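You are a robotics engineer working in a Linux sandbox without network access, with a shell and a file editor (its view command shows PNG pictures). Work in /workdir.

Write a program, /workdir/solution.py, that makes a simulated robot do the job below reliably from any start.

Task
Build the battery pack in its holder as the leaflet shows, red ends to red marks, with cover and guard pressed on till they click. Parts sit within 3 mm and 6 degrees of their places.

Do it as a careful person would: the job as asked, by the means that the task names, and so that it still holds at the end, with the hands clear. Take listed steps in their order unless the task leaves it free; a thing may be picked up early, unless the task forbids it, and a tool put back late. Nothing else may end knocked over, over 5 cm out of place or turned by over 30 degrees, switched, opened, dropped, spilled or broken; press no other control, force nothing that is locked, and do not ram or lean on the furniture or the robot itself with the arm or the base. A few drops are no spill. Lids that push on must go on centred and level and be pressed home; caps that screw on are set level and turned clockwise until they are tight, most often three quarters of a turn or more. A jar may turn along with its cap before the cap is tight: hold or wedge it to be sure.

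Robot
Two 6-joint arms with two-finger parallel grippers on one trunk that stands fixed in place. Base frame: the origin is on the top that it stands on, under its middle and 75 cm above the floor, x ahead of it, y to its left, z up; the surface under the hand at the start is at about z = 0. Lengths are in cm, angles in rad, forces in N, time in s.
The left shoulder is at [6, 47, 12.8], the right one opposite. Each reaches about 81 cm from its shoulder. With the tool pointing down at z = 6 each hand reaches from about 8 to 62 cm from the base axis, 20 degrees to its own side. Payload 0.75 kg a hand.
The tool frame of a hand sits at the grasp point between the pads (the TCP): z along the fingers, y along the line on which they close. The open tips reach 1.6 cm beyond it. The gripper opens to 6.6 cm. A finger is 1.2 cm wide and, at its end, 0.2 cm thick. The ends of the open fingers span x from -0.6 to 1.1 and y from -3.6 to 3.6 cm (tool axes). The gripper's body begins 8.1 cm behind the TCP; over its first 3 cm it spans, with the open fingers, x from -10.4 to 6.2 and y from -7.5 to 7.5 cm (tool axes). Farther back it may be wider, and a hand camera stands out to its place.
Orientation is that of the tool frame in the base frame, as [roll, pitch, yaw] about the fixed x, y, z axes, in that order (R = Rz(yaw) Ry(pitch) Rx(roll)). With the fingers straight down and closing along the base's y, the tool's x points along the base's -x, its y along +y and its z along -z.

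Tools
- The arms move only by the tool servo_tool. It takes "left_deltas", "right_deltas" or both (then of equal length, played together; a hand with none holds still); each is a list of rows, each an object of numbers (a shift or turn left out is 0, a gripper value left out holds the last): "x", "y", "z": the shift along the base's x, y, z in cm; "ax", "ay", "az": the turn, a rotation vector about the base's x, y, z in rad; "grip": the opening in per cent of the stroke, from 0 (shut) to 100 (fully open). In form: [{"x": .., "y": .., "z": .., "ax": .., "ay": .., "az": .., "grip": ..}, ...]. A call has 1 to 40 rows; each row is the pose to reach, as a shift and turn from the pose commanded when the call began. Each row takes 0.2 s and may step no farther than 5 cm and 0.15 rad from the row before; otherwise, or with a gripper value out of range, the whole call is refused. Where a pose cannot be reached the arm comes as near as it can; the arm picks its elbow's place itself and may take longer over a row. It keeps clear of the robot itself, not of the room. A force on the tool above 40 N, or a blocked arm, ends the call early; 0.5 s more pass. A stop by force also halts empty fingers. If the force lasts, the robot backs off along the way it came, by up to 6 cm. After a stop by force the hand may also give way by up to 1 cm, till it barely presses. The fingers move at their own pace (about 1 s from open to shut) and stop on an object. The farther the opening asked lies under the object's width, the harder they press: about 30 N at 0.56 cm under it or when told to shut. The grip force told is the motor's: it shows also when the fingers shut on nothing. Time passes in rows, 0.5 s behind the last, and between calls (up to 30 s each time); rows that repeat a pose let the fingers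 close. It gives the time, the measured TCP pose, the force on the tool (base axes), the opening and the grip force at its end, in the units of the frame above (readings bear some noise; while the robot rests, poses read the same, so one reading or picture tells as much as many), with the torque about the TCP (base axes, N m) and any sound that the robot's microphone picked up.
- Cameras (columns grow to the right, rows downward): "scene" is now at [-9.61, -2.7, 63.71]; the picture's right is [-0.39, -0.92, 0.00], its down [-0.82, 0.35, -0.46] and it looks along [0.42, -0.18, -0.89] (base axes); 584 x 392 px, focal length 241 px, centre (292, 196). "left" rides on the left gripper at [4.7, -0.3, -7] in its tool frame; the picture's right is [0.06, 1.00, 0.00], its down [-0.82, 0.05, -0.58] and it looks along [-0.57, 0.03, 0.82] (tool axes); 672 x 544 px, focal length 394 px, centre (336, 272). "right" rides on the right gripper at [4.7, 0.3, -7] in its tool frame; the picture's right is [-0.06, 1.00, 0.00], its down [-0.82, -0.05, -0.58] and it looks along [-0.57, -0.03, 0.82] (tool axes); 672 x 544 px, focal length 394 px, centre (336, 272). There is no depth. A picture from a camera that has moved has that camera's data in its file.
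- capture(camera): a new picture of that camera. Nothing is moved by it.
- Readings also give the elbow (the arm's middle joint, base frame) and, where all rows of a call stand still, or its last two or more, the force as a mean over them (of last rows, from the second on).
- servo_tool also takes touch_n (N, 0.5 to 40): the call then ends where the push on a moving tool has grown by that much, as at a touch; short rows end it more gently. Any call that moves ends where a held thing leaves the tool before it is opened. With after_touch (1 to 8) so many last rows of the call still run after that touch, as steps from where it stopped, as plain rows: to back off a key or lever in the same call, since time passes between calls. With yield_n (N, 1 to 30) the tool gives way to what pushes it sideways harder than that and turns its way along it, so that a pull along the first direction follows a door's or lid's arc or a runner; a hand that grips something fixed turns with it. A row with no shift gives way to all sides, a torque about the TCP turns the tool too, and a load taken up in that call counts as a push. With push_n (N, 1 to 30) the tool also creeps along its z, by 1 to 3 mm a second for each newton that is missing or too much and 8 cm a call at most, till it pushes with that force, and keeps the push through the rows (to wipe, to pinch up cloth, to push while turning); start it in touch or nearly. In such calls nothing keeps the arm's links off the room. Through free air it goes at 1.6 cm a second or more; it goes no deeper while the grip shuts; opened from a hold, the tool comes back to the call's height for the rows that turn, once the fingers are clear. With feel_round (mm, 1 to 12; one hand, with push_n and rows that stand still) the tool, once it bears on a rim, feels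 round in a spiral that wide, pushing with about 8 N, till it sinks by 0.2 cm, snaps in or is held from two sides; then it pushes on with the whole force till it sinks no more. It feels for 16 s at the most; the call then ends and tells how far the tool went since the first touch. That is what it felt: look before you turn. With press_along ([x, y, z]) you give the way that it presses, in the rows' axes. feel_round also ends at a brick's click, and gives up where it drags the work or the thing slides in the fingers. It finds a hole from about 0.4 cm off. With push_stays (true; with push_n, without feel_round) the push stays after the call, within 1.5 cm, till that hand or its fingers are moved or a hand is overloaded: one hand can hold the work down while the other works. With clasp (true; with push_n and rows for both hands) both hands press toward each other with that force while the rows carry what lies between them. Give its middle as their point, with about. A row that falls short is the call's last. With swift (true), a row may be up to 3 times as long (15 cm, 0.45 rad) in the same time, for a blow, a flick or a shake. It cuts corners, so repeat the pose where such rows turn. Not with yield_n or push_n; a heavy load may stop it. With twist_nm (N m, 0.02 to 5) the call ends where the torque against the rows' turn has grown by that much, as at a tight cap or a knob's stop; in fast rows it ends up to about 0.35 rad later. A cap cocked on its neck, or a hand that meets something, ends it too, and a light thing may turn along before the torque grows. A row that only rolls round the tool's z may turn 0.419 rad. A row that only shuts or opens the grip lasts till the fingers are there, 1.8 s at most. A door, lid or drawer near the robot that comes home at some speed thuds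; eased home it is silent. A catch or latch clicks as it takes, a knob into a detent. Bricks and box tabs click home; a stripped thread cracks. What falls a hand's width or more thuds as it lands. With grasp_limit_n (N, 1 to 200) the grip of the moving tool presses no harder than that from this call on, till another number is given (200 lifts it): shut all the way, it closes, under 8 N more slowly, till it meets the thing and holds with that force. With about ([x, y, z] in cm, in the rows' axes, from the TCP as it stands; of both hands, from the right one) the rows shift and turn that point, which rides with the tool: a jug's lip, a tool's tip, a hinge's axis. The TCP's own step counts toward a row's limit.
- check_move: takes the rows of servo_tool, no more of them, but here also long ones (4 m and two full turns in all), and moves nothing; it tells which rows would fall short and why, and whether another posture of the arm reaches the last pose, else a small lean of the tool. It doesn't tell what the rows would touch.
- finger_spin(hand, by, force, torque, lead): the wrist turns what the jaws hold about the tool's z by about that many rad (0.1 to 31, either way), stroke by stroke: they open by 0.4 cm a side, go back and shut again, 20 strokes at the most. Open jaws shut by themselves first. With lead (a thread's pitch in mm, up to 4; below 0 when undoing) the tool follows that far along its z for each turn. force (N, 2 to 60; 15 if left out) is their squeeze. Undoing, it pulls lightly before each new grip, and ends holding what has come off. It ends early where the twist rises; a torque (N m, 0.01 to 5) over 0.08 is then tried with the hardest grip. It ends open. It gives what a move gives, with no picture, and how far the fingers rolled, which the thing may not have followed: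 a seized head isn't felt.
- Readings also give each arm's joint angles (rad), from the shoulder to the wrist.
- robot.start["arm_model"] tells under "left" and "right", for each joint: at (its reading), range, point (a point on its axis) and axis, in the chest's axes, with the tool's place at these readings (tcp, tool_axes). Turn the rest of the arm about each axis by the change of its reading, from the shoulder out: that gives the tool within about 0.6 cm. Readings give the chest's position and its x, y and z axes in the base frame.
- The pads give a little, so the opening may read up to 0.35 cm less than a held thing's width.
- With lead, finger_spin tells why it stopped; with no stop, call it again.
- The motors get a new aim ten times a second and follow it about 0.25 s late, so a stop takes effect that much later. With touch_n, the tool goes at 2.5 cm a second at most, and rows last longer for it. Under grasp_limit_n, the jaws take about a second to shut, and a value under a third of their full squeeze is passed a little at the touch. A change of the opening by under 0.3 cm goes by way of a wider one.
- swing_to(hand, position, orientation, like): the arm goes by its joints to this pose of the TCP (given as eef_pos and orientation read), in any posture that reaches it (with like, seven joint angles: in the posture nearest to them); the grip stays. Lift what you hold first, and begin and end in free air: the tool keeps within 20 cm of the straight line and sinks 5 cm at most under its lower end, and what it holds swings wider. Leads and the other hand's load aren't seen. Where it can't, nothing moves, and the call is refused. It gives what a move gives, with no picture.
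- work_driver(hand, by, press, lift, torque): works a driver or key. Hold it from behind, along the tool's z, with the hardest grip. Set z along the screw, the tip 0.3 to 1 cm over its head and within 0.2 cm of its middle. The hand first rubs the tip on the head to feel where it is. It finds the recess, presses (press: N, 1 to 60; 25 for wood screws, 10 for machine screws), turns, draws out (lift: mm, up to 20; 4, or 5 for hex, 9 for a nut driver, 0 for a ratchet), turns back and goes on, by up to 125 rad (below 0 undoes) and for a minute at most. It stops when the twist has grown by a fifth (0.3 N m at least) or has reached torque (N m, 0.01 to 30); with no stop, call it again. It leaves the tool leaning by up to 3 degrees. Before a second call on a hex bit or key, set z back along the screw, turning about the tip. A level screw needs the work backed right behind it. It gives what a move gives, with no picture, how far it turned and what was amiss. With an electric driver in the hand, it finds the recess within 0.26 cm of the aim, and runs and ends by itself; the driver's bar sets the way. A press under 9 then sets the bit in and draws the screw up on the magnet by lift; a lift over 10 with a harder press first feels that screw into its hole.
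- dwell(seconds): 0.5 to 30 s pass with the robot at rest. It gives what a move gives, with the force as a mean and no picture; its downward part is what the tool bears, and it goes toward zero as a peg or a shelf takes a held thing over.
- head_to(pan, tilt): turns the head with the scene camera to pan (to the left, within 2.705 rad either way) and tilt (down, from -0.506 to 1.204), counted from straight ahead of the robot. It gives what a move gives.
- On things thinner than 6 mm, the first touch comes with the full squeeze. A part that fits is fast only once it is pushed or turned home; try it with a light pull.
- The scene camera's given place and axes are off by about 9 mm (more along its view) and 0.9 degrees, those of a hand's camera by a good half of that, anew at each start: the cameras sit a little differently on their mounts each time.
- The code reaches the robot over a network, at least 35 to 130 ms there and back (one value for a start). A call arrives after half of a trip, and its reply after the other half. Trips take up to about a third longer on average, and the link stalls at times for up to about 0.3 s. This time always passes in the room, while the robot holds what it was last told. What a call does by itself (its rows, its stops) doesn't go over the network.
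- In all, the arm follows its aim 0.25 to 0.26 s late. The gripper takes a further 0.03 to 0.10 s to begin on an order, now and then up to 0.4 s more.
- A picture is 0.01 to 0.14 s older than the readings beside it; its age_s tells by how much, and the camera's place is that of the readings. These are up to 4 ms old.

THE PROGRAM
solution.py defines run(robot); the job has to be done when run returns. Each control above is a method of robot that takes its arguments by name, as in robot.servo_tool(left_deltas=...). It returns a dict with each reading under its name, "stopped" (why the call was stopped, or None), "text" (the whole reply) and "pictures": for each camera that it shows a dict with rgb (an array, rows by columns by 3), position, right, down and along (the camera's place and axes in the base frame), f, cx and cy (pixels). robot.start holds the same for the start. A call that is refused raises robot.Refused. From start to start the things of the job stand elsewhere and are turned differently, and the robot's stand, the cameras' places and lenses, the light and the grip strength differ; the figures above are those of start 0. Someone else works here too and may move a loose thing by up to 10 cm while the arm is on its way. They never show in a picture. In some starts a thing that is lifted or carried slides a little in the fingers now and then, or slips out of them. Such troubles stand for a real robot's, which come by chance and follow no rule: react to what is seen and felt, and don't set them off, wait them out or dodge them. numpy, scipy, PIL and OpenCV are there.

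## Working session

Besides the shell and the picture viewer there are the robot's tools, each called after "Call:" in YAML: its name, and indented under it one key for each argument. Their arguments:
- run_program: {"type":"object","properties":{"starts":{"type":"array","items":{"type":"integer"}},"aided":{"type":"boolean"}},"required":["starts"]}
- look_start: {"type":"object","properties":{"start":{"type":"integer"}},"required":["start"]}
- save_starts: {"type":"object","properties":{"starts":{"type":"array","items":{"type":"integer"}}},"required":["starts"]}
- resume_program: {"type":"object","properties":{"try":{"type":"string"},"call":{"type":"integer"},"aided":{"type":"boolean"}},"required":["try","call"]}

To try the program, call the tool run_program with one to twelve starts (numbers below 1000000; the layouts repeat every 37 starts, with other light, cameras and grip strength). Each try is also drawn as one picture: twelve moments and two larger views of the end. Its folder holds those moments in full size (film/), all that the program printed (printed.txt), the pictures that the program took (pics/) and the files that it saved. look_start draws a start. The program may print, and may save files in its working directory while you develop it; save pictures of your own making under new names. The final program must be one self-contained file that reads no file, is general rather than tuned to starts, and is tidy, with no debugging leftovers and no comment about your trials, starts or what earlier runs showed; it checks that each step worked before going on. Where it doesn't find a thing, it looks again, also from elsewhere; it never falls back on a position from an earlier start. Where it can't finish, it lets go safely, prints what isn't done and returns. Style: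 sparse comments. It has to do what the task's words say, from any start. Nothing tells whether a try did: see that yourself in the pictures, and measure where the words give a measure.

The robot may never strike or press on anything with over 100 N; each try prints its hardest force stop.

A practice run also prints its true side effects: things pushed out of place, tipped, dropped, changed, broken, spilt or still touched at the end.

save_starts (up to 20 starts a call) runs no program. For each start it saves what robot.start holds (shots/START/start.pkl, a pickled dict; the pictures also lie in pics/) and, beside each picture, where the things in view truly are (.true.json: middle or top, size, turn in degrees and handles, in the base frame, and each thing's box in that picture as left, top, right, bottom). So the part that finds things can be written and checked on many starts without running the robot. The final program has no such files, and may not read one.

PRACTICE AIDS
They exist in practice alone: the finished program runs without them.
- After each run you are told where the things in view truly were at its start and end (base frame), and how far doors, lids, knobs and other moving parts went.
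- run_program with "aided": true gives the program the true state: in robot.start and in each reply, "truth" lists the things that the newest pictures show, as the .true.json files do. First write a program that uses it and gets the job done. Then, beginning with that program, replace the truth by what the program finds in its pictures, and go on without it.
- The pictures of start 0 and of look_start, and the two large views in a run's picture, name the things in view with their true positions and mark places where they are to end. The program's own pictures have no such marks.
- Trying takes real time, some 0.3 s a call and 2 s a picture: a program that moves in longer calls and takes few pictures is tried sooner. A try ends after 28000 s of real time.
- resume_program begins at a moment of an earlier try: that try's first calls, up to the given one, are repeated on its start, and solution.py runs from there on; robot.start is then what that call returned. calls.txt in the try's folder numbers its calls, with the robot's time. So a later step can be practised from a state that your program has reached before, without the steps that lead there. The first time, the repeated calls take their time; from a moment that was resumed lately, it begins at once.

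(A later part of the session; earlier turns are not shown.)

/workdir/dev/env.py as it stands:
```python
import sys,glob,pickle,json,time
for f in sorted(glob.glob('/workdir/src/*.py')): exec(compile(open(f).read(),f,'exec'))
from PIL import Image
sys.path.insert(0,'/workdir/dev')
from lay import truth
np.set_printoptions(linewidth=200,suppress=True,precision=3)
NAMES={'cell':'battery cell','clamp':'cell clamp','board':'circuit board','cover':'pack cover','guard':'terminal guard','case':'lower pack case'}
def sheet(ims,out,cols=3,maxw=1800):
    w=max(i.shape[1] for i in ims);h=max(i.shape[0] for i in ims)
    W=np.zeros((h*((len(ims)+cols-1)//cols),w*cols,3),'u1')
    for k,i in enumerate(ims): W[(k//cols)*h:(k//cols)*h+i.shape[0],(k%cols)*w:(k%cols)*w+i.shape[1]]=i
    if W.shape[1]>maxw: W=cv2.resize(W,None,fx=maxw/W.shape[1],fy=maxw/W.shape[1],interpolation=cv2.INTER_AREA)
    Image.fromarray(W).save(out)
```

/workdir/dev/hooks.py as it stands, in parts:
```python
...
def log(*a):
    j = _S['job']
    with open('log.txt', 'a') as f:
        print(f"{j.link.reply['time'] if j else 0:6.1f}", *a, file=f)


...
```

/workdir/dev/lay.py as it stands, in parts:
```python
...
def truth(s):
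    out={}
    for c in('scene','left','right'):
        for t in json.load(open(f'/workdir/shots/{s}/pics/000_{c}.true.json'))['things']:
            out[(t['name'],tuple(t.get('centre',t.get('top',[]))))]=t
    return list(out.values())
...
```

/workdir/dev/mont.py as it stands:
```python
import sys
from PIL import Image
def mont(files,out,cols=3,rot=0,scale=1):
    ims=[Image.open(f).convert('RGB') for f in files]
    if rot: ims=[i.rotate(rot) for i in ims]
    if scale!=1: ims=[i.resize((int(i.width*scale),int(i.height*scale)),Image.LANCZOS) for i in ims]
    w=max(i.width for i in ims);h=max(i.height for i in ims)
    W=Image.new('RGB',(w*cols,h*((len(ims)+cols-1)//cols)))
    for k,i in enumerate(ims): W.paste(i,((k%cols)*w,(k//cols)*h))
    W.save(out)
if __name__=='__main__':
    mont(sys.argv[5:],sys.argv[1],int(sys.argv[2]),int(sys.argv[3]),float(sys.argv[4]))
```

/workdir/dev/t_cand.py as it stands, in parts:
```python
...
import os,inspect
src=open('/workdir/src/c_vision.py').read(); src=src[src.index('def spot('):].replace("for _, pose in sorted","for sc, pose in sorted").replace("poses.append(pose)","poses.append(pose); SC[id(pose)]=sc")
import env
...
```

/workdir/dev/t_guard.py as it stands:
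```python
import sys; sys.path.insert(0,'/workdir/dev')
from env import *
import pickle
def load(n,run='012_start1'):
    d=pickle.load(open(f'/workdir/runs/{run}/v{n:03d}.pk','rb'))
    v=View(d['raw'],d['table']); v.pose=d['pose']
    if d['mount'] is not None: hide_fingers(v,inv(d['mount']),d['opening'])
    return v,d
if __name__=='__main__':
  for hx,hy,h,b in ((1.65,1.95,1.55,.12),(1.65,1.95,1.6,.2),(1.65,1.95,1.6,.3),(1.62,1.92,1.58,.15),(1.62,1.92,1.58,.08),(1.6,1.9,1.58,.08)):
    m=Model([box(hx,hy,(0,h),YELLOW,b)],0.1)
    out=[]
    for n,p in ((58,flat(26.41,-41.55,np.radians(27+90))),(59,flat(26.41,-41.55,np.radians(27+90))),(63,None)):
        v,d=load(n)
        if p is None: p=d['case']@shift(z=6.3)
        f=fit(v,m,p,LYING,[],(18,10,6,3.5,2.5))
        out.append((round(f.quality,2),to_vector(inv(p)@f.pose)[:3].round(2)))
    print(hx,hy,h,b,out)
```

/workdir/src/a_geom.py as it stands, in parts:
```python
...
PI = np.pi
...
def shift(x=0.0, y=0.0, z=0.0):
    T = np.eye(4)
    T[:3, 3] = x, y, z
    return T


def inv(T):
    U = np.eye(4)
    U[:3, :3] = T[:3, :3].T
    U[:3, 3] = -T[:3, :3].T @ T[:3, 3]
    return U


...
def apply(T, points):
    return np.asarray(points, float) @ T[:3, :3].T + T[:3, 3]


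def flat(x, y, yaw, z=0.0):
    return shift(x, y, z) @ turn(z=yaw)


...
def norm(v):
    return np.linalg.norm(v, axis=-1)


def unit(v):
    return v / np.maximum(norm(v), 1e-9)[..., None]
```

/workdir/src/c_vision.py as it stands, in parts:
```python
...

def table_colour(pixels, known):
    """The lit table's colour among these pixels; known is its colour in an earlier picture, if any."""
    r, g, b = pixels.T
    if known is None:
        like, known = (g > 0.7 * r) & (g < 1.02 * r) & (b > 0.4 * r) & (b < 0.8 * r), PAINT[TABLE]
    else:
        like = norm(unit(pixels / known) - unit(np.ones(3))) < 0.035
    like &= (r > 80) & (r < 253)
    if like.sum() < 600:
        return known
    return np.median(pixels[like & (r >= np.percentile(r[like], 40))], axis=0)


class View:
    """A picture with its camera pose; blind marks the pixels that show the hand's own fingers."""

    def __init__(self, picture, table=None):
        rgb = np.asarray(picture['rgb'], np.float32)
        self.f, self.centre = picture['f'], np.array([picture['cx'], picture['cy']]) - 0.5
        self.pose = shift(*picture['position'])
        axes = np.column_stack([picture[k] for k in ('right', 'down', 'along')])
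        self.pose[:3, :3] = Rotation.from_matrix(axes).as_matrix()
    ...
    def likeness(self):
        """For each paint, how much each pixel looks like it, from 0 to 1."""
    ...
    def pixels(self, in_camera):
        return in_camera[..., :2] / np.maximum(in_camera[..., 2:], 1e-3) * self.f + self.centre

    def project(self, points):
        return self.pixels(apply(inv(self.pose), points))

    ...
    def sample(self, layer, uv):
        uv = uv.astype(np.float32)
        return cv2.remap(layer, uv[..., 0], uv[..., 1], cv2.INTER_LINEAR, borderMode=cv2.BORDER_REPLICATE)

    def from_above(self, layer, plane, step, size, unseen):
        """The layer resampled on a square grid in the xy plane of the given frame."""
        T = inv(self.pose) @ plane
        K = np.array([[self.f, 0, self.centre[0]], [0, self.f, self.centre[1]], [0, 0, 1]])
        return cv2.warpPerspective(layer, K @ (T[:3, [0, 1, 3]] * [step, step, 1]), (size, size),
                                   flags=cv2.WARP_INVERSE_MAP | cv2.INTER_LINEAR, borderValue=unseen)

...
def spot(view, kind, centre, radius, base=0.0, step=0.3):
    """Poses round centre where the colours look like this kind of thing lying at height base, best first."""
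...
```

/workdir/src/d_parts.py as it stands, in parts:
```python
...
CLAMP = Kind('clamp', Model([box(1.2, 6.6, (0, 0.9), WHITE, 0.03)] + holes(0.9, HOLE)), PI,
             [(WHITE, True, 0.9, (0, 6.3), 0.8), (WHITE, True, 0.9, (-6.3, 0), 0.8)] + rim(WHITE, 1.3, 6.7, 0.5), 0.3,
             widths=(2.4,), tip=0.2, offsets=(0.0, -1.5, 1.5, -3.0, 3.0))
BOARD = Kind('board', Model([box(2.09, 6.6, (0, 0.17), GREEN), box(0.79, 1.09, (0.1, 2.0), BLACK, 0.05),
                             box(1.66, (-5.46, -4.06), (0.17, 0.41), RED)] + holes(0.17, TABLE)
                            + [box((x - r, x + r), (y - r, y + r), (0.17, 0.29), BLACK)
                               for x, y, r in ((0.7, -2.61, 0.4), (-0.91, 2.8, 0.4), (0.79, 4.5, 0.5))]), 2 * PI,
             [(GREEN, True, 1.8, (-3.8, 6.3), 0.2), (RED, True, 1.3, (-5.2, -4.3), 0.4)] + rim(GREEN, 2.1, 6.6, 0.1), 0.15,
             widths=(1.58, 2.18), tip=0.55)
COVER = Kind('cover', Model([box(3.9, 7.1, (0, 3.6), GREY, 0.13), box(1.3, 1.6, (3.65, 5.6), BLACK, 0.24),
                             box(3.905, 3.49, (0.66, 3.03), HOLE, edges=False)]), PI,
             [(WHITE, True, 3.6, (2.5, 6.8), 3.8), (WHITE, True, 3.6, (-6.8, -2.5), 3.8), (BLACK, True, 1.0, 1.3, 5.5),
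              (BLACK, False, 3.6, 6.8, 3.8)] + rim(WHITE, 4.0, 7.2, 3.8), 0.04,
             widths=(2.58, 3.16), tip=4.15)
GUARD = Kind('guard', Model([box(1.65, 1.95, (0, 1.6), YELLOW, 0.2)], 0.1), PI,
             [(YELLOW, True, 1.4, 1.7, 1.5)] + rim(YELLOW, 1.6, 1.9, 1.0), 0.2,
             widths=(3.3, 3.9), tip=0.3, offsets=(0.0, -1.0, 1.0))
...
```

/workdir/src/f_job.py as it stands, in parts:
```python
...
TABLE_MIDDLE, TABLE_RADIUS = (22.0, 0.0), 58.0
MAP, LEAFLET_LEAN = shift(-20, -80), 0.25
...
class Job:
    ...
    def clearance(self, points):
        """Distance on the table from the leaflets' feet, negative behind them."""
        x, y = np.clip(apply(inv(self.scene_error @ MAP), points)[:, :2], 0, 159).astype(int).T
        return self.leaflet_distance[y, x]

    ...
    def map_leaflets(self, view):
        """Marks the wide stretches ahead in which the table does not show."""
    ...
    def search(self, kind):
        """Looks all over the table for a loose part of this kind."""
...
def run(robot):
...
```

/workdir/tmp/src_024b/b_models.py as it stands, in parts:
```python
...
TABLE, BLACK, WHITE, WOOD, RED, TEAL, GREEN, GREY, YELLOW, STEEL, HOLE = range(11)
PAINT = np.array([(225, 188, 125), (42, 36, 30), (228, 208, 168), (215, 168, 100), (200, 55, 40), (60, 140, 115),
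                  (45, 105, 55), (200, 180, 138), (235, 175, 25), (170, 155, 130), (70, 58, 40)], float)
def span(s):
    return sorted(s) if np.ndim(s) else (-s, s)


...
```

```bash
cd /workdir; grep -h votes runs/02[567]_start93/log.txt | sed 's/array//g' | cut -c150-400; grep -E "locate guard|plan guard" runs/027_start101/log.txt | awk '$1>170' | grep -vE "q=0.[0-3]" | cut -c1-120 | head -24
python3 - <<'E'
import glob,re,sys
sys.path.insert(0,'/workdir/dev')
from mont import mont
fs=[]
for l in open('/workdir/runs/027_start101/log.txt'):
    m=re.search(r'^\s*([\d.]+) locate guard q=([\d.]+) n=\d+ (f\d+_\d+)',l)
    if m and float(m[1])>170 and float(m[2])>0.55: fs+=glob.glob(f'/workdir/runs/027_start101/{m[3]}*')
mont(fs[:8],'/workdir/tmp/m.png',4,0,0.55)
E
```

```text
.1])), ('cell', ([14.9, 34.1])), ('clamp', ([24.5, 25.4])), ('board', ([ 12.5, -18.1])), ('cover', ([ 30.2, -17.6])), ('guard', ([ 17.5, -31.9]))]
.3])), ('cell', ([14.6, 34.3])), ('clamp', ([24.2, 25.2])), ('board', ([ 12.1, -18.4])), ('cover', ([ 29.9, -17.7])), ('guard', ([ 17.1, -32. ]))]
.1])), ('cell', ([14.9, 34.1])), ('clamp', ([24.5, 25.4])), ('board', ([ 12.4, -18.4])), ('cover', ([ -1.1, -64.4])), ('guard', ([ 17.5, -31.9]))]
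 176.7 locate guard q=0.49 n=39 f017_022 at [29.34  0.35  7.33] d [   2.84   -0.43    3.83 -113.8    24.63  113.8 ]
 176.7 locate guard q=0.88 n=30 f017_024 at [30.74 -1.08  2.01] d [ 4.24 -1.86 -1.49 79.18 50.89 50.89]
 184.0 plan guard right 15.23 pick [-0.   -0.94 -0.18 -0.81 -0.81 -1.41] width 3.3 False
 191.4 locate guard q=0.70 n=54 f018_025 at [27.7   0.52  8.49] d [   0.19   -6.48    5.03 -180.01   -0.     -0.22]
 191.4 plan guard right 3.2 pick [ 0.    1.19  1.44  1.75 -1.75  0.74] width 3.3 False
 202.0 locate guard q=0.42 n=62 f019_026 at [28.68  0.11  8.22] d [  0.04  -0.27   1.06 -15.39   1.39   6.19]
 202.0 plan guard right 3.2 pick [ 0.    1.19  1.44  1.75 -1.75  0.74] width 3.3 False
 204.1 locate guard q=0.68 n=52 f020_027 at [27.52  1.13  5.79] d [  0.48  -2.71  -0.42 -89.95  -3.55  -3.54]
 213.5 plan guard left 0.34 pick [-0.   -0.37  1.9   2.22  2.22 -0.  ] width 3.3 True
 218.6 locate guard q=0.52 n=59 f021_028 at [26.99  1.39  8.59] d [-0.03  0.6   2.8  89.95  3.52  3.51]
 218.6 locate guard q=0.43 n=27 f021_030 at [32.7   7.11  5.58] d [ 7.74 -1.64 -0.21 -0.    0.01 29.04]
 218.6 locate guard q=0.51 n=58 f021_032 at [26.99  1.39  8.59] d [-0.03  0.6   2.8  89.95  3.52  3.52]
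 223.6 locate guard q=0.53 n=39 f022_033 at [28.93  0.39  5.57] d [ 0.04 -1.58 -0.22 -0.    0.01 94.83]
 223.6 locate guard q=0.42 n=19 f022_034 at [20.79 -3.98  5.65] d [-7.72  3.42 -0.13  7.31 -2.97 92.25]
 223.6 locate guard q=0.43 n=41 f022_037 at [29.36  0.6   8.08] d [  0.42  -1.86   2.29 -72.74  67.01  72.75]
 232.5 locate guard q=0.65 n=88 f023_038 at [28.57  0.77  6.38] d [  0.2   -1.08   0.59  25.44 -15.77  89.56]
 240.0 plan guard right 0.62 pick [-0.37  0.    1.9  -3.14  0.    0.  ] width 3.9 True
 246.1 locate guard q=0.82 n=50 f024_039 at [28.1   0.29  8.26] d [  0.99   0.83   1.53  47.54 -49.84 -73.97]
 246.1 plan guard right 3.2 pick [ 0.    1.19  1.44  1.75 -1.75  0.74] width 3.3 False
 255.9 plan guard right 3.2 pick [ 0.    1.19  1.44  1.75 -1.75  0.74] width 3.3 False
 258.0 locate guard q=0.52 n=64 f026_041 at [29.14 -0.22  8.05] d [-0.03 -0.21  1.16  0.    0.57 -0.01]
 258.0 locate guard q=0.89 n=40 f026_042 at [26.01  0.73  5.23] d [ -0.46  -3.03  -2.09 -63.48  75.05  68.32]
 268.0 plan guard left 1.68 pick [-0.   -0.13  2.    2.14  2.14 -0.16] width 3.3 True
 274.3 locate guard q=0.66 n=88 f027_043 at [28.48  0.69  6.54] d [ -2.34  -0.69   1.37   0.39 -27.85  -6.72]
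```

View /workdir/tmp/m.png

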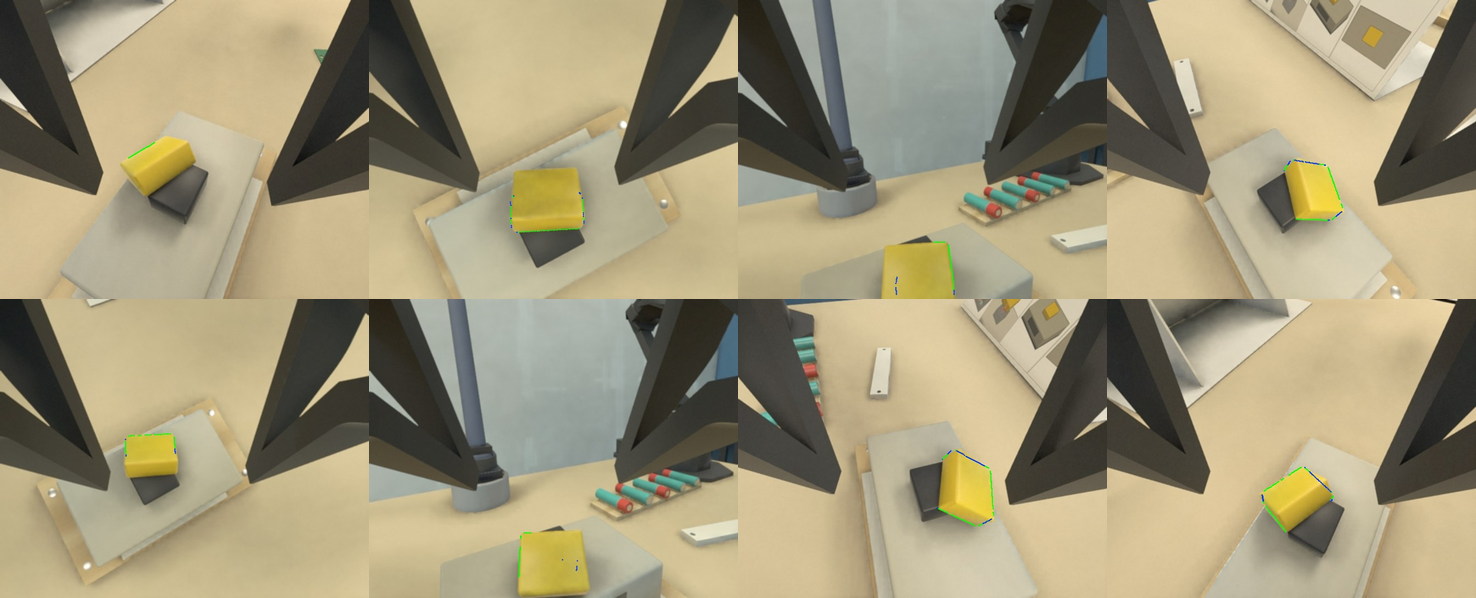

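```bash
cd /workdir; cat > dev/t_score.py <<'E'
import sys; sys.path.insert(0,'/workdir/dev')
from t_guard import *
import re,os
from multiprocessing import Pool
def scores(view,kind,centre,radius,base,step=0.35):
    maps,size,best=view.likeness(),int(2*radius/step),(0,None)
    for yaw in np.arange(0,kind.period-0.01,PI/24):
        corner=flat(*centre,yaw,base)@shift(-radius,-radius); score=1.0; parts=[]
        for paint,wanted,x,y,z in kind.patches:
            (x0,x1),(y0,y1)=span(x),span(y)
            layer=view.from_above(maps[paint],corner@shift((x0+x1)/2,(y0+y1)/2,z),step,size,0.5)
            share=cv2.blur(layer,(int((x1-x0)/step)|1,int((y1-y0)/step)|1))
            parts.append(share if wanted else 1-0.75*share); score=score*parts[-1]
        m=int(size/2-3/step); s=score[m:-m,m:-m]; j,i=np.unravel_index(s.argmax(),s.shape)
        if s.max()>best[0]: best=(s.max(),np.array([p[j+m,i+m] for p in parts]))
    return best
def one(run):
    L=open(f'/workdir/runs/{run}/log.txt').read()
    v,d=load(1,run); out={}
    for kind in (CLAMP,BOARD,COVER,GUARD):
        m=re.search(r'locate '+kind.name+r' q=(0\.[6-9]\d|1.00) n=\d+ f\d+_\d+ at \[\s*([-\d.]+)\s+([-\d.]+)',L)
        c=(float(m[2]),float(m[3])) if m else (30.3,-18.2) if kind is COVER and run.endswith('93') else None
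        if c: out[kind.name]=scores(v,kind,c,12,0)
    return run,out
if __name__=='__main__':
    runs=[os.path.basename(d) for d in sorted(glob.glob('/workdir/runs/02[0-7]_*')) if os.path.exists(d+'/log.txt')]
    with Pool(2) as p: R=p.map(one,runs)
    for k in ('clamp','board','cover','guard'):
        S=sorted([(o[k][0],r,o[k][1]) for r,o in R if k in o],key=lambda s:s[0])
        print(k,len(S),np.percentile([s[0] for s in S],[10,25,50]))
        for s in S[:(9 if k=='cover' else 4)]: print('   ',round(float(s[0]),3),s[1],None if s[2] is None else s[2].round(2))
E
time python3 dev/t_score.py
```

```text
clamp 62 [0.871 0.927 0.96 ]
    0.759 021_start50 [1.   0.97 0.97 0.92 1.   0.88]
    0.775 024_start90 [1.   1.   0.99 0.9  1.   0.87]
    0.792 022_start61 [1.   0.98 0.97 0.88 0.95 0.99]
    0.801 024_start83 [0.98 1.   0.95 0.91 0.98 0.96]
board 62 [0.709 0.781 0.828]
    0.0 024_start90 None
    0.022 024_start88 [0.13 0.19 1.   1.   0.88 1.  ]
    0.023 024_start91 [0.05 0.82 0.98 0.57 1.   1.  ]
    0.049 022_start68 [0.12 0.56 1.   1.   0.75 1.  ]
cover 76 [0.517 0.666 0.749]
    0.0 022_start67 None
    0.187 027_start96 [0.65 0.94 0.65 0.91 0.9  0.95 0.61 1.  ]
    0.415 024_start83 [1.   0.95 0.99 0.9  0.98 0.96 1.   0.52]
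    0.431 023_start78 [0.98 0.9  1.   0.89 0.99 0.95 1.   0.58]
    0.463 021_start46 [1.   0.97 0.96 0.92 1.   0.99 1.   0.55]
    0.478 023_start65 [1.   0.92 1.   0.9  0.98 0.82 0.97 0.74]
    0.495 020_start55 [1.   0.96 1.   0.91 0.97 1.   1.   0.59]
    0.516 025_start92 [0.92 0.72 0.98 0.92 1.   0.91 1.   0.95]
    0.518 021_start37 [1.   0.93 0.84 0.93 1.   0.99 1.   0.72]
guard 74 [0.83  0.879 0.929]
    0.63 025_start92 [0.63 1.   1.   1.   1.  ]
    0.746 020_start42 [0.76 0.99 0.99 1.   1.  ]
    0.781 024_start79 [0.79 1.   0.99 1.   1.  ]
    0.784 026_start94 [0.79 1.   1.   1.   1.  ]
real	0m9.283s
user	0m12.549s
sys	0m2.028s
```

```bash
cd /workdir; cat > dev/t_map.py <<'E'
import sys; sys.path.insert(0,'/workdir/dev')
from t_guard import *
ims=[]
for run in sys.argv[1:]:
    v,d=load(1,run)
    j=Job.__new__(Job); j.scene_error=np.eye(4); j.map_leaflets(v)
    top=v.from_above(np.asarray(d['raw']['rgb']),MAP,0.25,640,0).copy()
    m=cv2.resize(j.leaflet_distance,(640,640))
    top[np.abs(m)<0.5]=(255,0,0)
    ims+=[np.ascontiguousarray(top[80:560,40:440].transpose(1,0,2)[::-1,::-1])]
    print(run,[ (p[:2,3].round(1),round(float(j.clearance(p[None,:3,3])[0]),1)) for p in spot(v,COVER,TABLE_MIDDLE,TABLE_RADIUS,0,0.35)[:4]])
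sheet(ims,'/workdir/tmp/m.png',3)
E
python3 dev/t_map.py 027_start93 026_start93 025_start93
```

```text
027_start93 [(array([ 29.4, -18.6]), 13.4), (array([36.6, 34.9]), -1.9), (array([  6.3, -53.2]), 23.5), (array([37.8, 16.9]), -2.7)]
026_start93 [(array([ 29.4, -18.6]), 13.4), (array([36.6, 34.5]), -1.9), (array([  6.3, -53.2]), 23.5), (array([ 30.9, -62.4]), -2.9)]
025_start93 [(array([ 29.4, -18.6]), 13.4), (array([36.6, 34.5]), -3.7), (array([  6.3, -53.2]), 23.5), (array([ 30.6, -62.3]), -2.9)]
```

View /workdir/tmp/m.png

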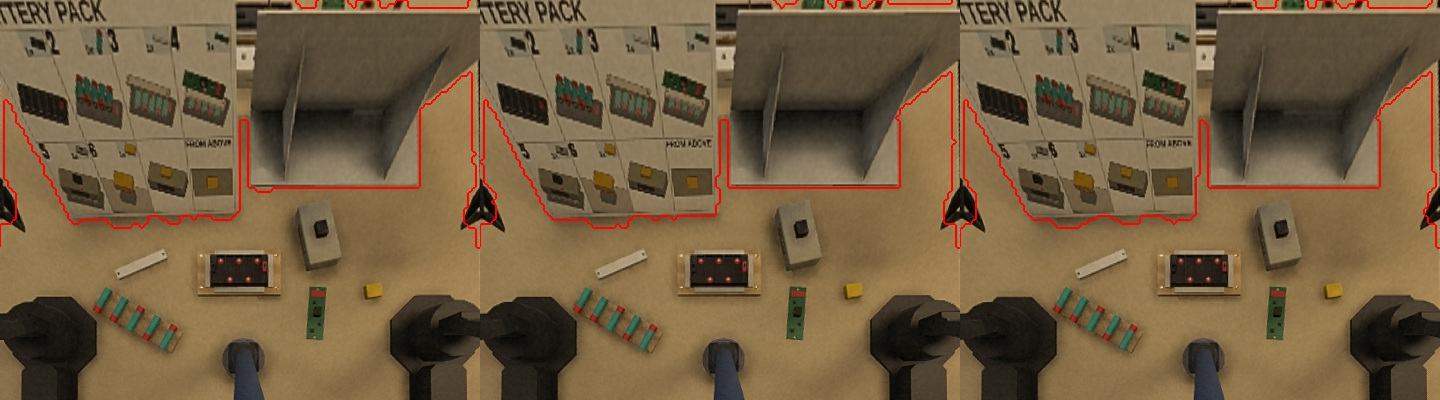

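```bash
cd /workdir; sed -i 's/    v,d=load(1,run)/    v,d=load(1,run); v=View(d["raw"])/' dev/t_map.py; python3 dev/t_map.py 027_start93 026_start93 025_start93
```

```text
027_start93 [(array([ 29.4, -18.6]), -1.9), (array([37.5, 14.5]), -5.2), (array([ 30.6, -62.3]), -2.9), (array([55.4, 43.1]), -8.8)]
026_start93 [(array([ 29.4, -18.6]), 10.0), (array([37.2, 14.1]), -5.2), (array([ 30.6, -62.3]), -2.9), (array([55.4, 43.1]), -8.8)]
025_start93 [(array([ 29.4, -18.6]), 12.8), (array([37.5, 14.5]), -1.4), (array([ 30.6, -62.3]), -2.9), (array([40.2, 36.9]), -5.1)]
```

View /workdir/tmp/m.png

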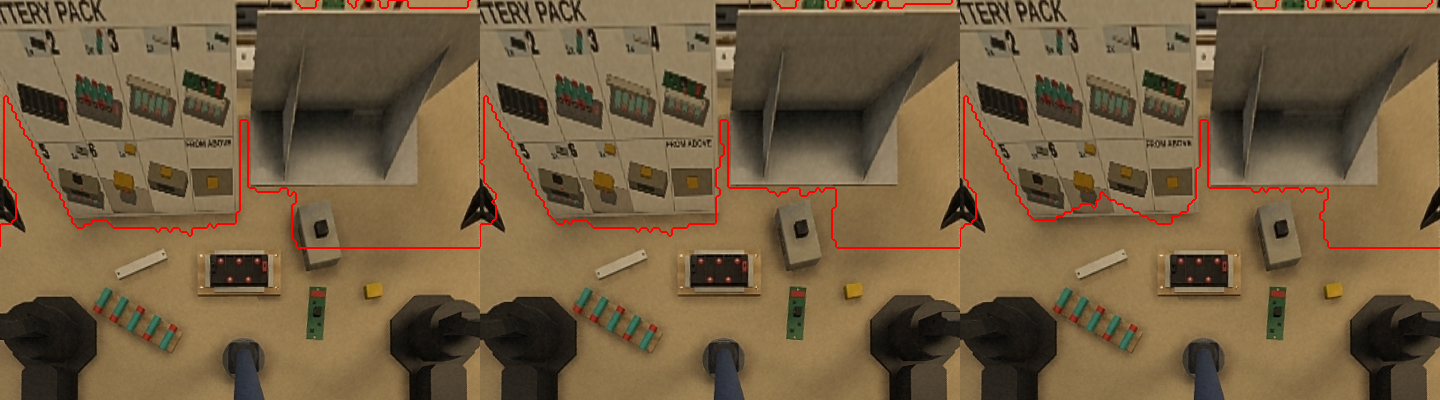

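```bash
cd /workdir; cat dev/lay.py | head -30; ls shots | wc -l; ls dev; cat dev/t_leaf*.py 2>/dev/null | head -50
```

```text
import json,numpy as np,glob
def truth(s):
    out={}
    for c in('scene','left','right'):
        for t in json.load(open(f'/workdir/shots/{s}/pics/000_{c}.true.json'))['things']:
            out[(t['name'],tuple(t.get('centre',t.get('top',[]))))]=t
    return list(out.values())
if __name__=='__main__':
  for s in range(37):
    T=truth(s); o=[]
    for t in T:
        x,y=t['centre'][:2]; n=t['name']
        for nm,b,lim in(('L',(6,47),19),('R',(6,-47),19),('P',(0,0),16)):
            r=np.hypot(x-b[0],y-b[1]); az=np.degrees(np.arctan2(y-b[1],x-b[0]))
            if r<lim and 'cradle' not in n: o.append(f"{n.split()[-1]} {nm} r{r:.1f} az{az:.0f} yaw-az {(t['yaw']-az+90)%180-90:.0f}")
    L=[(t['centre'],t['yaw'],t['size']) for t in T if 'leaflet' in t['name']]
    print(s,o, L if s<3 else '')
  print({t['name'] for s in range(37) for t in truth(s)})
37
armfit.py
armfit2.py
armfit3.py
ba.py
ba_case.py
ba_case2.py
ba_parts.py
base0.py
build.py
cells.py
col.py
env.py
ev.sh
fing.py
fing2.py
hooks.py
kin0.py
lay.py
mont.py
odd.py
old_b_vision.py
raws.py
sv.py
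t1.py
t_cand.py
t_cfit.py
t_cfit2.py
t_col.py
t_cov4.py
t_cover.py
t_cover2.py
t_cover3.py
t_fric.py
t_fz.py
t_gfit.py
t_guard.py
t_gz.py
t_hollow.py
t_insp.py
t_leaf.py
t_leaf2.py
t_lin.py
t_map.py
t_score.py
t_spot.py
t_stick.py
t_tab.py
t_tau.py
t_thread.py
t_thread2.py
t_topple.py
t_watch.py
x_drop.py
x_feel.py
x_quick.py
import sys; sys.path.insert(0,'/workdir/dev')
from t_guard import *
import os
runs=sorted(os.path.basename(d) for d in glob.glob('/workdir/runs/0[12][90]_start*') if os.path.basename(d)[:3] in('019','020'))
ims=[]
for run in runs:
    v,d=load(1,run)
    j=Job.__new__(Job); j.scene_error=np.eye(4); j.map_leaflets(v)
    top=np.clip(v.from_above(v.relative*v.table,MAP@shift(30,20),0.25,480,0),0,255).astype('u1')[:,:280]
    m=cv2.resize((j.leaflet_distance<=0).astype('u1')[20:140,30:100],None,fx=4,fy=4,interpolation=0)
    cs,_=cv2.findContours(m,cv2.RETR_LIST,cv2.CHAIN_APPROX_NONE); top=np.ascontiguousarray(top); cv2.drawContours(top,cs,-1,(255,0,255),1)
    top=np.ascontiguousarray(top.transpose(1,0,2)[::-1,::-1]); cv2.putText(top,run,(5,270),0,0.5,(255,255,255))
    ims.append(top)
sheet(ims,'/workdir/tmp/leaf.png',3)
import sys; sys.path.insert(0,'/workdir/dev')
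from t_guard import *
import os
runs=sorted(os.path.basename(d) for d in glob.glob('/workdir/runs/0[12][90]_start*') if os.path.basename(d)[:3] in('019','020'))
ims=[]
for run in runs:
    v,d=load(1,run)
    s=norm(unit(v.relative) - unit(np.ones(3)))
    im=np.dstack([s>0.04,s>0.028,s>0.055]).astype('u1')*255
    ims.append(im[:300,60:520])
sheet(ims,'/workdir/tmp/leaf.png',3)
```

```bash
cd /workdir; python3 - <<'E'
s=open('src/c_vision.py').read()
a=s.index('def table_colour'); b=s.index('class View')
s=s[:a]+'''def table_colour(pixels, known):
    """The lit table's colour among these pixels; known is its colour in an earlier picture, if any."""
    r, g, b = pixels.T
    colour = PAINT[TABLE] if known is None else known
    for rough in (True, False, False, False) if known is None else (False,):
        if rough:
            like = (g > 0.7 * r) & (g < 1.02 * r) & (b > 0.4 * r) & (b < 0.8 * r)
        else:
            like = norm(unit(pixels / colour) - unit(np.ones(3))) < 0.035
        like &= (r > 80) & (r < 253)
        if like.sum() >= 600:
            colour = np.median(pixels[like & (r >= np.percentile(r[like], 40))], axis=0)
    return colour


'''+s[b:]
open('tmp/c_new.py','w').write(s)
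E
cat > dev/t_map2.py <<'E'
import sys; sys.path.insert(0,'/workdir/dev')
from t_guard import *
import os
if len(sys.argv)>1: exec(open(sys.argv[1]).read())
def data():
    seen=set()
    for dd in sorted(glob.glob('/workdir/runs/0*_start*'),reverse=True):
        if os.path.exists(dd+'/v001.pk'):
            d=pickle.load(open(dd+'/v001.pk','rb')); s=int(dd.split('start')[1])
            if d.get('name') is None and d.get('raw') is not None: yield os.path.basename(dd),s,d['raw']
def measure(run,s,raw):
    v=View(raw); j=Job.__new__(Job); j.scene_error=np.eye(4); j.map_leaflets(v)
    T=truth(s%37)
    parts=np.array([t['centre'] for t in T if t['name'] in NAMES.values()])
    X,Y=np.meshgrid(np.arange(28,60),np.arange(-40,41)); P=np.c_[X.ravel(),Y.ravel(),0*X.ravel()]
    free=np.ones(len(P),bool); miss=[]; leafc=[]
    dist=norm(unit(v.relative)-unit(np.ones(3)))
    for t in T:
        if 'leaflet' in t['name']:
            L=flat(*t['centre'][:2],np.radians(t['yaw'])); h=np.array(t['size'][:2])/2
            q=apply(inv(L),P); sgn=np.sign(apply(inv(L),[0,0,0])[1])
            free&=~((np.abs(q[:,0])<h[0]+14)&(q[:,1]*sgn<h[1]+3))
            edge=apply(L,[(a,sgn*h[1],0) for a in np.linspace(-h[0]+1,h[0]-1,15)])
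            miss.append(j.clearance(edge).max())
    cl=j.clearance(P[free]); tc=v.sample(dist,v.project(P[free])[None])[0]
    return run,round(float(j.clearance(parts).min()),1),int((cl<0).sum()),np.round(miss,1),round(float(np.percentile(tc,70)),3)
if __name__=='__main__':
    R=[measure(*a) for a in data()]
    print(len(R))
    for k,name,sg in ((lambda r:r[1],'part clearance',1),(lambda r:r[2],'false area',-1),(lambda r:r[3].max(),'missed',-1),(lambda r:r[4],'table chroma',-1)):
        S=sorted(R,key=lambda r:sg*k(r)); print(name,'median',k(S[len(S)//2]),[(r[0][:3]+'_'+r[0].split('start')[1],float(k(r))) for r in S[:7]])
E
python3 dev/t_map2.py; echo NEW; python3 dev/t_map2.py tmp/c_new.py
```

```text
93
part clearance median 10.5 [('027_93', -2.9), ('026_98', 3.8), ('025_98', 3.8), ('024_88', 4.8), ('020_69', 5.6), ('018_32', 6.1), ('019_43', 6.4)]
false area median 0 [('027_93', 409.0), ('026_93', 197.0), ('025_93', 124.0), ('026_94', 45.0), ('025_94', 44.0), ('025_98', 32.0), ('026_98', 24.0)]
missed median 1.4 [('024_87', 24.200000762939453), ('022_72', 11.5), ('022_67', 8.300000190734863), ('022_61', 8.199999809265137), ('019_60', 7.800000190734863), ('021_49', 7.400000095367432), ('025_92', 6.800000190734863)]
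table chroma median 0.022 [('018_32', 0.057), ('021_50', 0.055), ('021_40', 0.048), ('020_69', 0.048), ('022_68', 0.045), ('021_48', 0.042), ('027_93', 0.038)]
NEW
93
part clearance median 10.5 [('026_98', 3.8), ('025_98', 3.8), ('024_88', 4.8), ('020_69', 5.7), ('019_43', 6.4), ('024_77', 6.7), ('023_80', 6.7)]
false area median 0 [('026_94', 45.0), ('025_94', 44.0), ('025_98', 32.0), ('026_98', 22.0), ('019_43', 14.0), ('021_49', 10.0), ('026_93', 8.0)]
missed median 1.0 [('024_87', 19.299999237060547), ('022_72', 11.5), ('026_92', 6.400000095367432), ('025_92', 6.400000095367432), ('024_90', 4.800000190734863), ('023_65', 4.199999809265137), ('022_65', 3.799999952316284)]
table chroma median 0.013 [('018_32', 0.057), ('021_50', 0.049), ('020_69', 0.049), ('021_40', 0.047), ('022_68', 0.045), ('021_48', 0.039), ('024_85', 0.038)]
```

```bash
cd /workdir; cp tmp/c_new.py src/c_vision.py; python3 dev/t_map.py 024_start87 022_start72 025_start92 018_start32 021_start50 025_start98 >/dev/null
```

```text
(no output)
```

View /workdir/tmp/m.png

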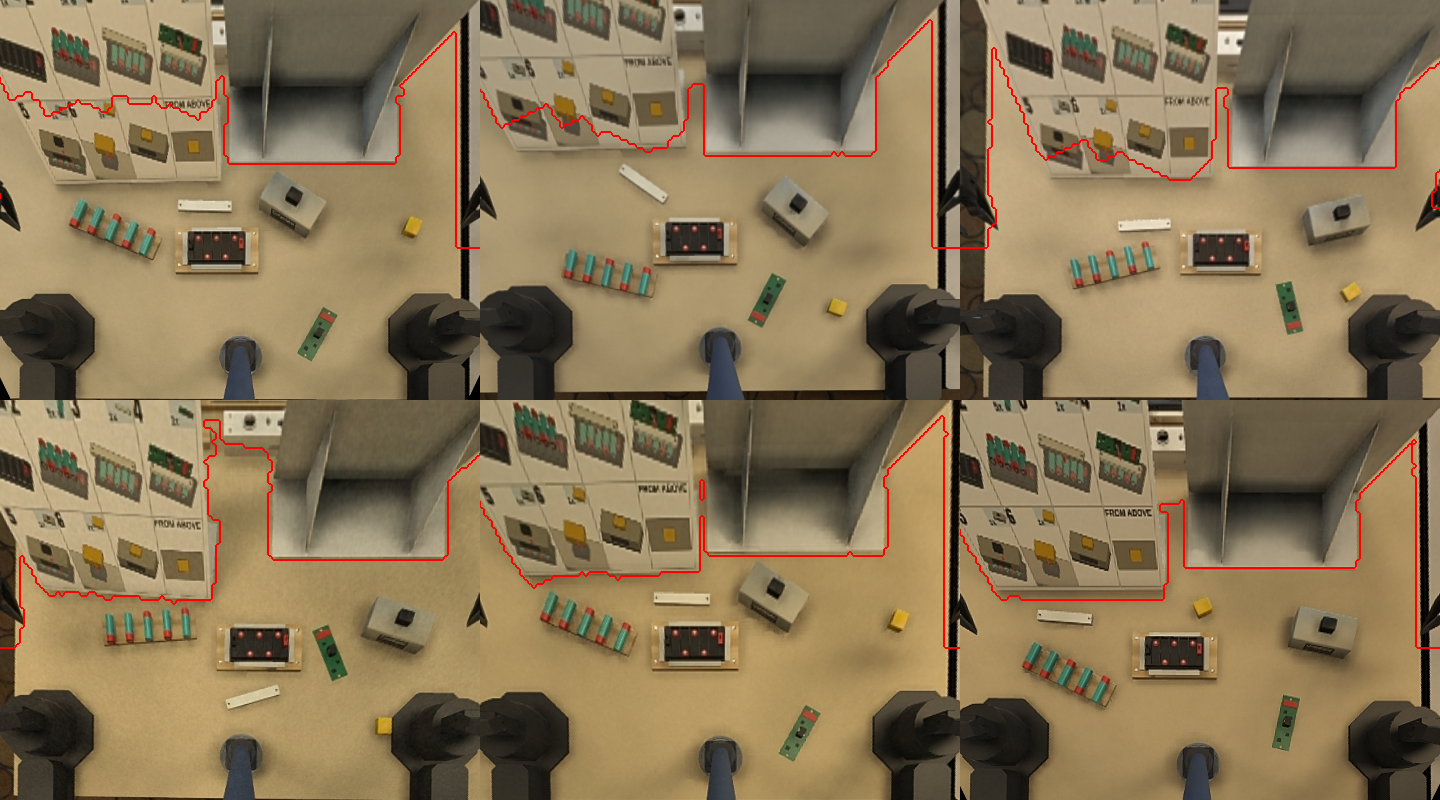

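```bash
cd /workdir; cat > dev/t_map3.py <<'E'
import sys; sys.argv=sys.argv[:1]; sys.path.insert(0,'/workdir/dev')
from t_map2 import *
rows=[]; ims=[]
for run,s,raw in data():
    v=View(raw); T=truth(s%37); t=[t for t in T if t['name']=='battery pack leaflet'][0]
    L=flat(*t['centre'][:2],np.radians(t['yaw'])); h=np.array(t['size'][:2])/2; sgn=np.sign(apply(inv(L),[0,0,0])[1])
    r,g,b=np.moveaxis(cv2.GaussianBlur(v.relative,(0,0),1.0),2,0); blue=(b-r)/(b+r)
    def samp(d0,d1):
        P=apply(L,[(a,sgn*(h[1]+d),0) for a in np.linspace(-h[0]+2,h[0]-2,40) for d in np.linspace(d0,d1,10)])
        uv=v.project(P)[None]; c=v.sample(v.relative,uv)[0]; bl=v.sample(blue,uv)[0]
        return bl[c.mean(1)>0.6*np.percentile(c.mean(1),80)]
    tab,pap=samp(1,4),samp(-8,-1)
    rows.append((run,np.percentile(tab,[25,50]),np.percentile(pap,[30,50,75])))
    if run in('024_start87','022_start72','025_start92','018_start32','027_start93','025_start98'):
        top=v.from_above(blue,MAP,0.25,640,0)[80:560,40:440].T[::-1,::-1]
        ims.append(cv2.applyColorMap(np.clip(128+top*128/0.08,0,255).astype('u1'),cv2.COLORMAP_JET))
print(t['size'])
rows.sort(key=lambda r:r[2][1]); 
for r in rows[:6]+rows[-2:]: print(*r)
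rows.sort(key=lambda r:-r[1][1]); print()
for r in rows[:4]: print(*r)
sheet(ims,'/workdir/tmp/m.png',3)
E
python3 dev/t_map3.py
```

```text
[42.0, 19.3, 26.5]
024_start87 [-0.021 -0.015] [-0.007  0.027  0.034]
026_start97 [-0.003  0.004] [0.011 0.039 0.056]
027_start97 [-0.003  0.005] [0.012 0.039 0.056]
021_start45 [-0.001  0.003] [0.004 0.041 0.076]
025_start97 [-0.002  0.005] [0.012 0.043 0.056]
025_start94 [0.004 0.042] [0.003 0.044 0.084]
021_start57 [-0.012 -0.007] [0.074 0.106 0.111]
018_start15 [-0.015 -0.008] [0.072 0.108 0.115]

026_start94 [0.004 0.043] [0.005 0.046 0.085]
025_start94 [0.004 0.042] [0.003 0.044 0.084]
023_start80 [-0.003  0.01 ] [0.054 0.085 0.092]
025_start97 [-0.002  0.005] [0.012 0.043 0.056]
```

View /workdir/tmp/m.png

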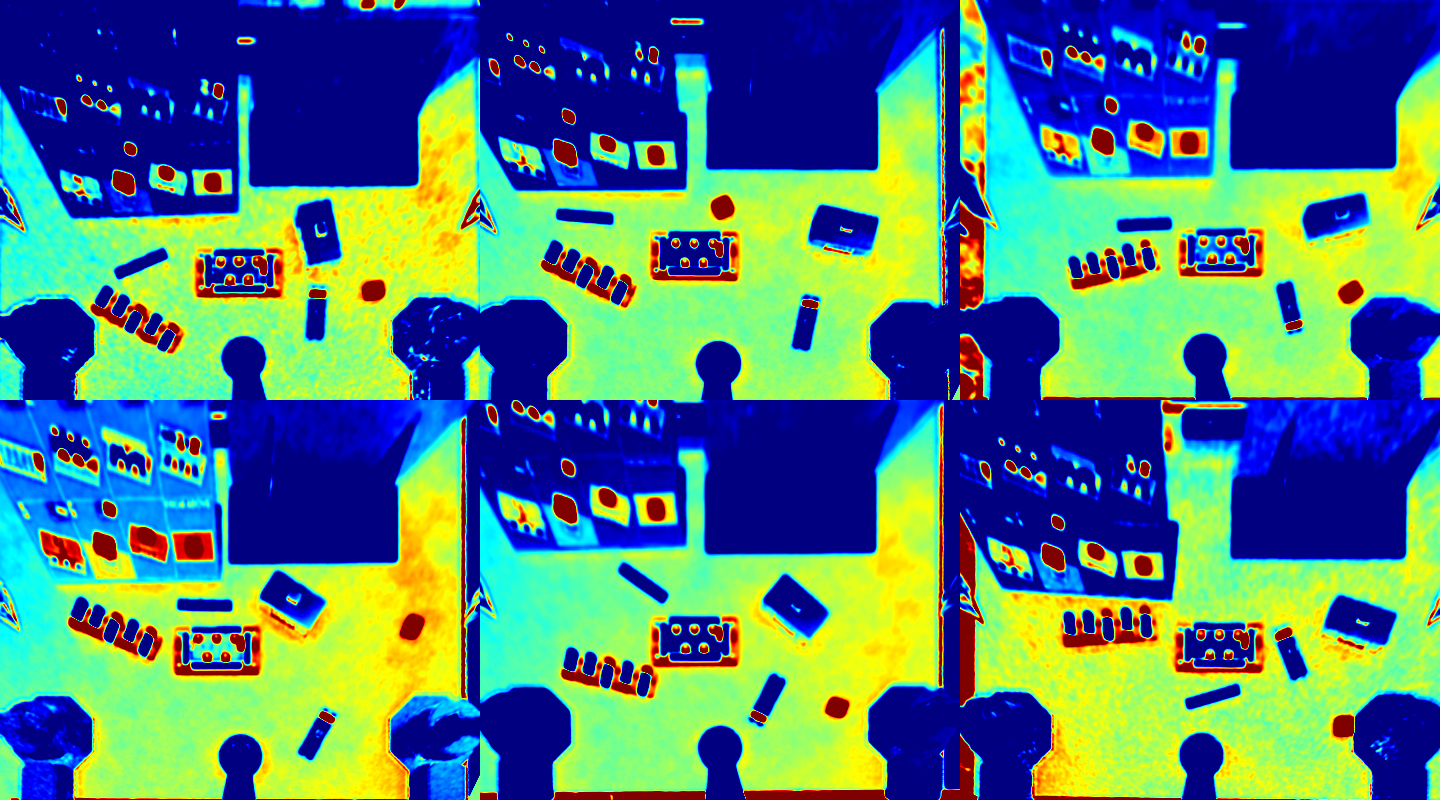

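```bash
cd /workdir; cat > dev/t_map4.py <<'E'
import sys; sys.argv=sys.argv[:1]; sys.path.insert(0,'/workdir/dev')
import t_map2
from t_map2 import *
from multiprocessing import Pool
D=list(data())
def make(tol,sig,gb,gl):
    def map_leaflets(self, view):
        logs = np.log(view.relative + 0.05)
        light = cv2.GaussianBlur(logs.mean(2), (0, 0), 0.9)
        blue = cv2.GaussianBlur(logs[...,2]-logs[...,0], (0, 0), sig)
        bare = (norm(unit(view.relative) - unit(np.ones(3))) < tol) & (np.hypot(*np.gradient(light)) < gl) & (np.hypot(*np.gradient(blue)) < gb)
        bare = cv2.erode(cv2.medianBlur(bare.astype(np.uint8), 3), np.ones((2, 2), np.uint8))
        _, labels, stats, _ = cv2.connectedComponentsWithStats(bare, connectivity=4)
        hidden = (bare == 0) | (stats[labels, cv2.CC_STAT_AREA] < 2000)
        hidden = (view.from_above(hidden.astype(np.float32), MAP, 1.0, 160, 1.0) > 0.5).astype(np.uint8)
        hidden[:, :48] = 0
        mask = np.zeros_like(hidden)
        for degrees in range(-28, 29, 4):
            corners = np.round(cv2.boxPoints(((16, 16), (14, 27), degrees))).astype(np.int32)
            block = cv2.fillPoly(np.zeros((33, 33), np.uint8), [corners], 1)
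            mask |= cv2.morphologyEx(hidden, cv2.MORPH_OPEN, block & block[::-1, ::-1])
        self.leaflet_distance = cv2.distanceTransform(1 - mask, cv2.DIST_L2, 3) - cv2.distanceTransform(mask, cv2.DIST_L2, 3)
    return map_leaflets
def trial(p):
    Job.map_leaflets=make(*p); R=[measure(*a) for a in D]
    return p,np.sort([r[1] for r in R])[:4],np.sort([r[2] for r in R])[::-1][:4],np.sort([r[3].max() for r in R])[::-1][[0,1,2,3,10,46]].round(1)
if __name__=='__main__':
    with Pool(2) as p:
        for r in p.imap(trial,[(t,s,g,l) for t in(0.036,0.05) for s,g in((1.0,0.012),(1.0,0.016),(1.0,0.022),(1.5,0.009),(1.5,0.012),(1.5,0.016)) for l in (0.038,0.06)]): print(*r)
E
time python3 dev/t_map4.py
```

```text
(0.036, 1.0, 0.012, 0.038) [-1.9 -1.  -1.   2.7] [139 110 107  97] [21.3  3.8  3.3  3.3  1.9 -1. ]
(0.036, 1.0, 0.012, 0.06) [-1.  -1.   2.7  3.3] [122 107 105  90] [22.7  3.8  3.3  3.3  1.9  1. ]
(0.036, 1.0, 0.016, 0.038) [-1.  -1.   2.3  2.7] [127 103 102  92] [21.3  6.   3.8  3.7  1.9  1. ]
(0.036, 1.0, 0.016, 0.06) [-1.  -1.   2.7  3.3] [105 102 100  85] [22.7  6.4  3.8  3.8  1.9  1. ]
(0.036, 1.0, 0.022, 0.038) [-1.   1.   2.3  2.7] [98 97 90 87] [21.3  6.8  6.4  4.2  2.3  1. ]
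(0.036, 1.0, 0.022, 0.06) [-1.   1.   2.7  4.2] [96 96 83 67] [22.7  8.2  6.8  6.8  2.7  1. ]
(0.036, 1.5, 0.009, 0.038) [-1.9 -1.  -1.   2.3] [149 138 129 128] [21.3  3.8  2.9  2.9  1.9 -1. ]
(0.036, 1.5, 0.009, 0.06) [-1.  -1.   2.3  2.3] [135 132 126 119] [22.7  3.8  2.9  2.9  1.9 -1. ]
(0.036, 1.5, 0.012, 0.038) [-1.9 -1.  -1.   2.7] [148 117 117 101] [21.3  4.1  3.8  2.9  1.9 -1. ]
(0.036, 1.5, 0.012, 0.06) [-1.  -1.   2.3  2.7] [129 114 114  92] [22.7  4.1  3.8  2.9  1.9 -1. ]
(0.036, 1.5, 0.016, 0.038) [-1.9 -1.  -1.   2.7] [136 106 105  96] [21.3  6.8  6.   3.8  2.3 -1. ]
(0.036, 1.5, 0.016, 0.06) [-1.  -1.   2.7  3.3] [114 104 104  89] [22.7  6.8  6.6  6.   2.3  1. ]
(0.05, 1.0, 0.012, 0.038) [-1.9 -1.  -1.   2.7] [139 110 107  97] [25.8  3.8  3.3  3.3  1.9 -1. ]
(0.05, 1.0, 0.012, 0.06) [-1.  -1.   2.7  3.3] [122 107 105  90] [25.8  3.8  3.3  3.3  1.9  1. ]
(0.05, 1.0, 0.016, 0.038) [-1.  -1.   2.3  2.7] [127 103 102  92] [25.8  6.   3.8  3.7  1.9  1. ]
(0.05, 1.0, 0.016, 0.06) [-1.  -1.   2.7  3.3] [105 102 100  85] [25.8  7.4  7.4  6.6  2.9  1. ]
(0.05, 1.0, 0.022, 0.038) [-1.   1.   2.3  2.7] [98 97 90 87] [25.8  8.3  6.8  6.4  2.9  1. ]
(0.05, 1.0, 0.022, 0.06) [-1.   1.   2.7  4.2] [96 96 83 67] [25.8  9.7  7.4  7.4  3.8  1. ]
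(0.05, 1.5, 0.009, 0.038) [-1.9 -1.  -1.   2.3] [149 138 129 128] [25.8  3.8  2.9  2.9  1.9 -1. ]
(0.05, 1.5, 0.009, 0.06) [-1.  -1.   2.3  2.3] [135 132 126 119] [25.8  3.8  2.9  2.9  1.9 -1. ]
(0.05, 1.5, 0.012, 0.038) [-1.9 -1.  -1.   2.7] [148 117 117 101] [25.8  4.1  3.8  2.9  1.9 -1. ]
(0.05, 1.5, 0.012, 0.06) [-1.  -1.   2.3  2.7] [129 114 114  92] [25.8  7.4  4.1  3.8  1.9 -1. ]
(0.05, 1.5, 0.016, 0.038) [-1.9 -1.  -1.   2.7] [136 106 105  96] [25.8  6.8  6.   6.   2.3 -1. ]
(0.05, 1.5, 0.016, 0.06) [-1.  -1.   2.7  3.3] [114 104 104  89] [25.8  7.4  7.4  7.4  3.3  1. ]
real	1m46.116s
user	2m52.030s
sys	0m29.702s
```

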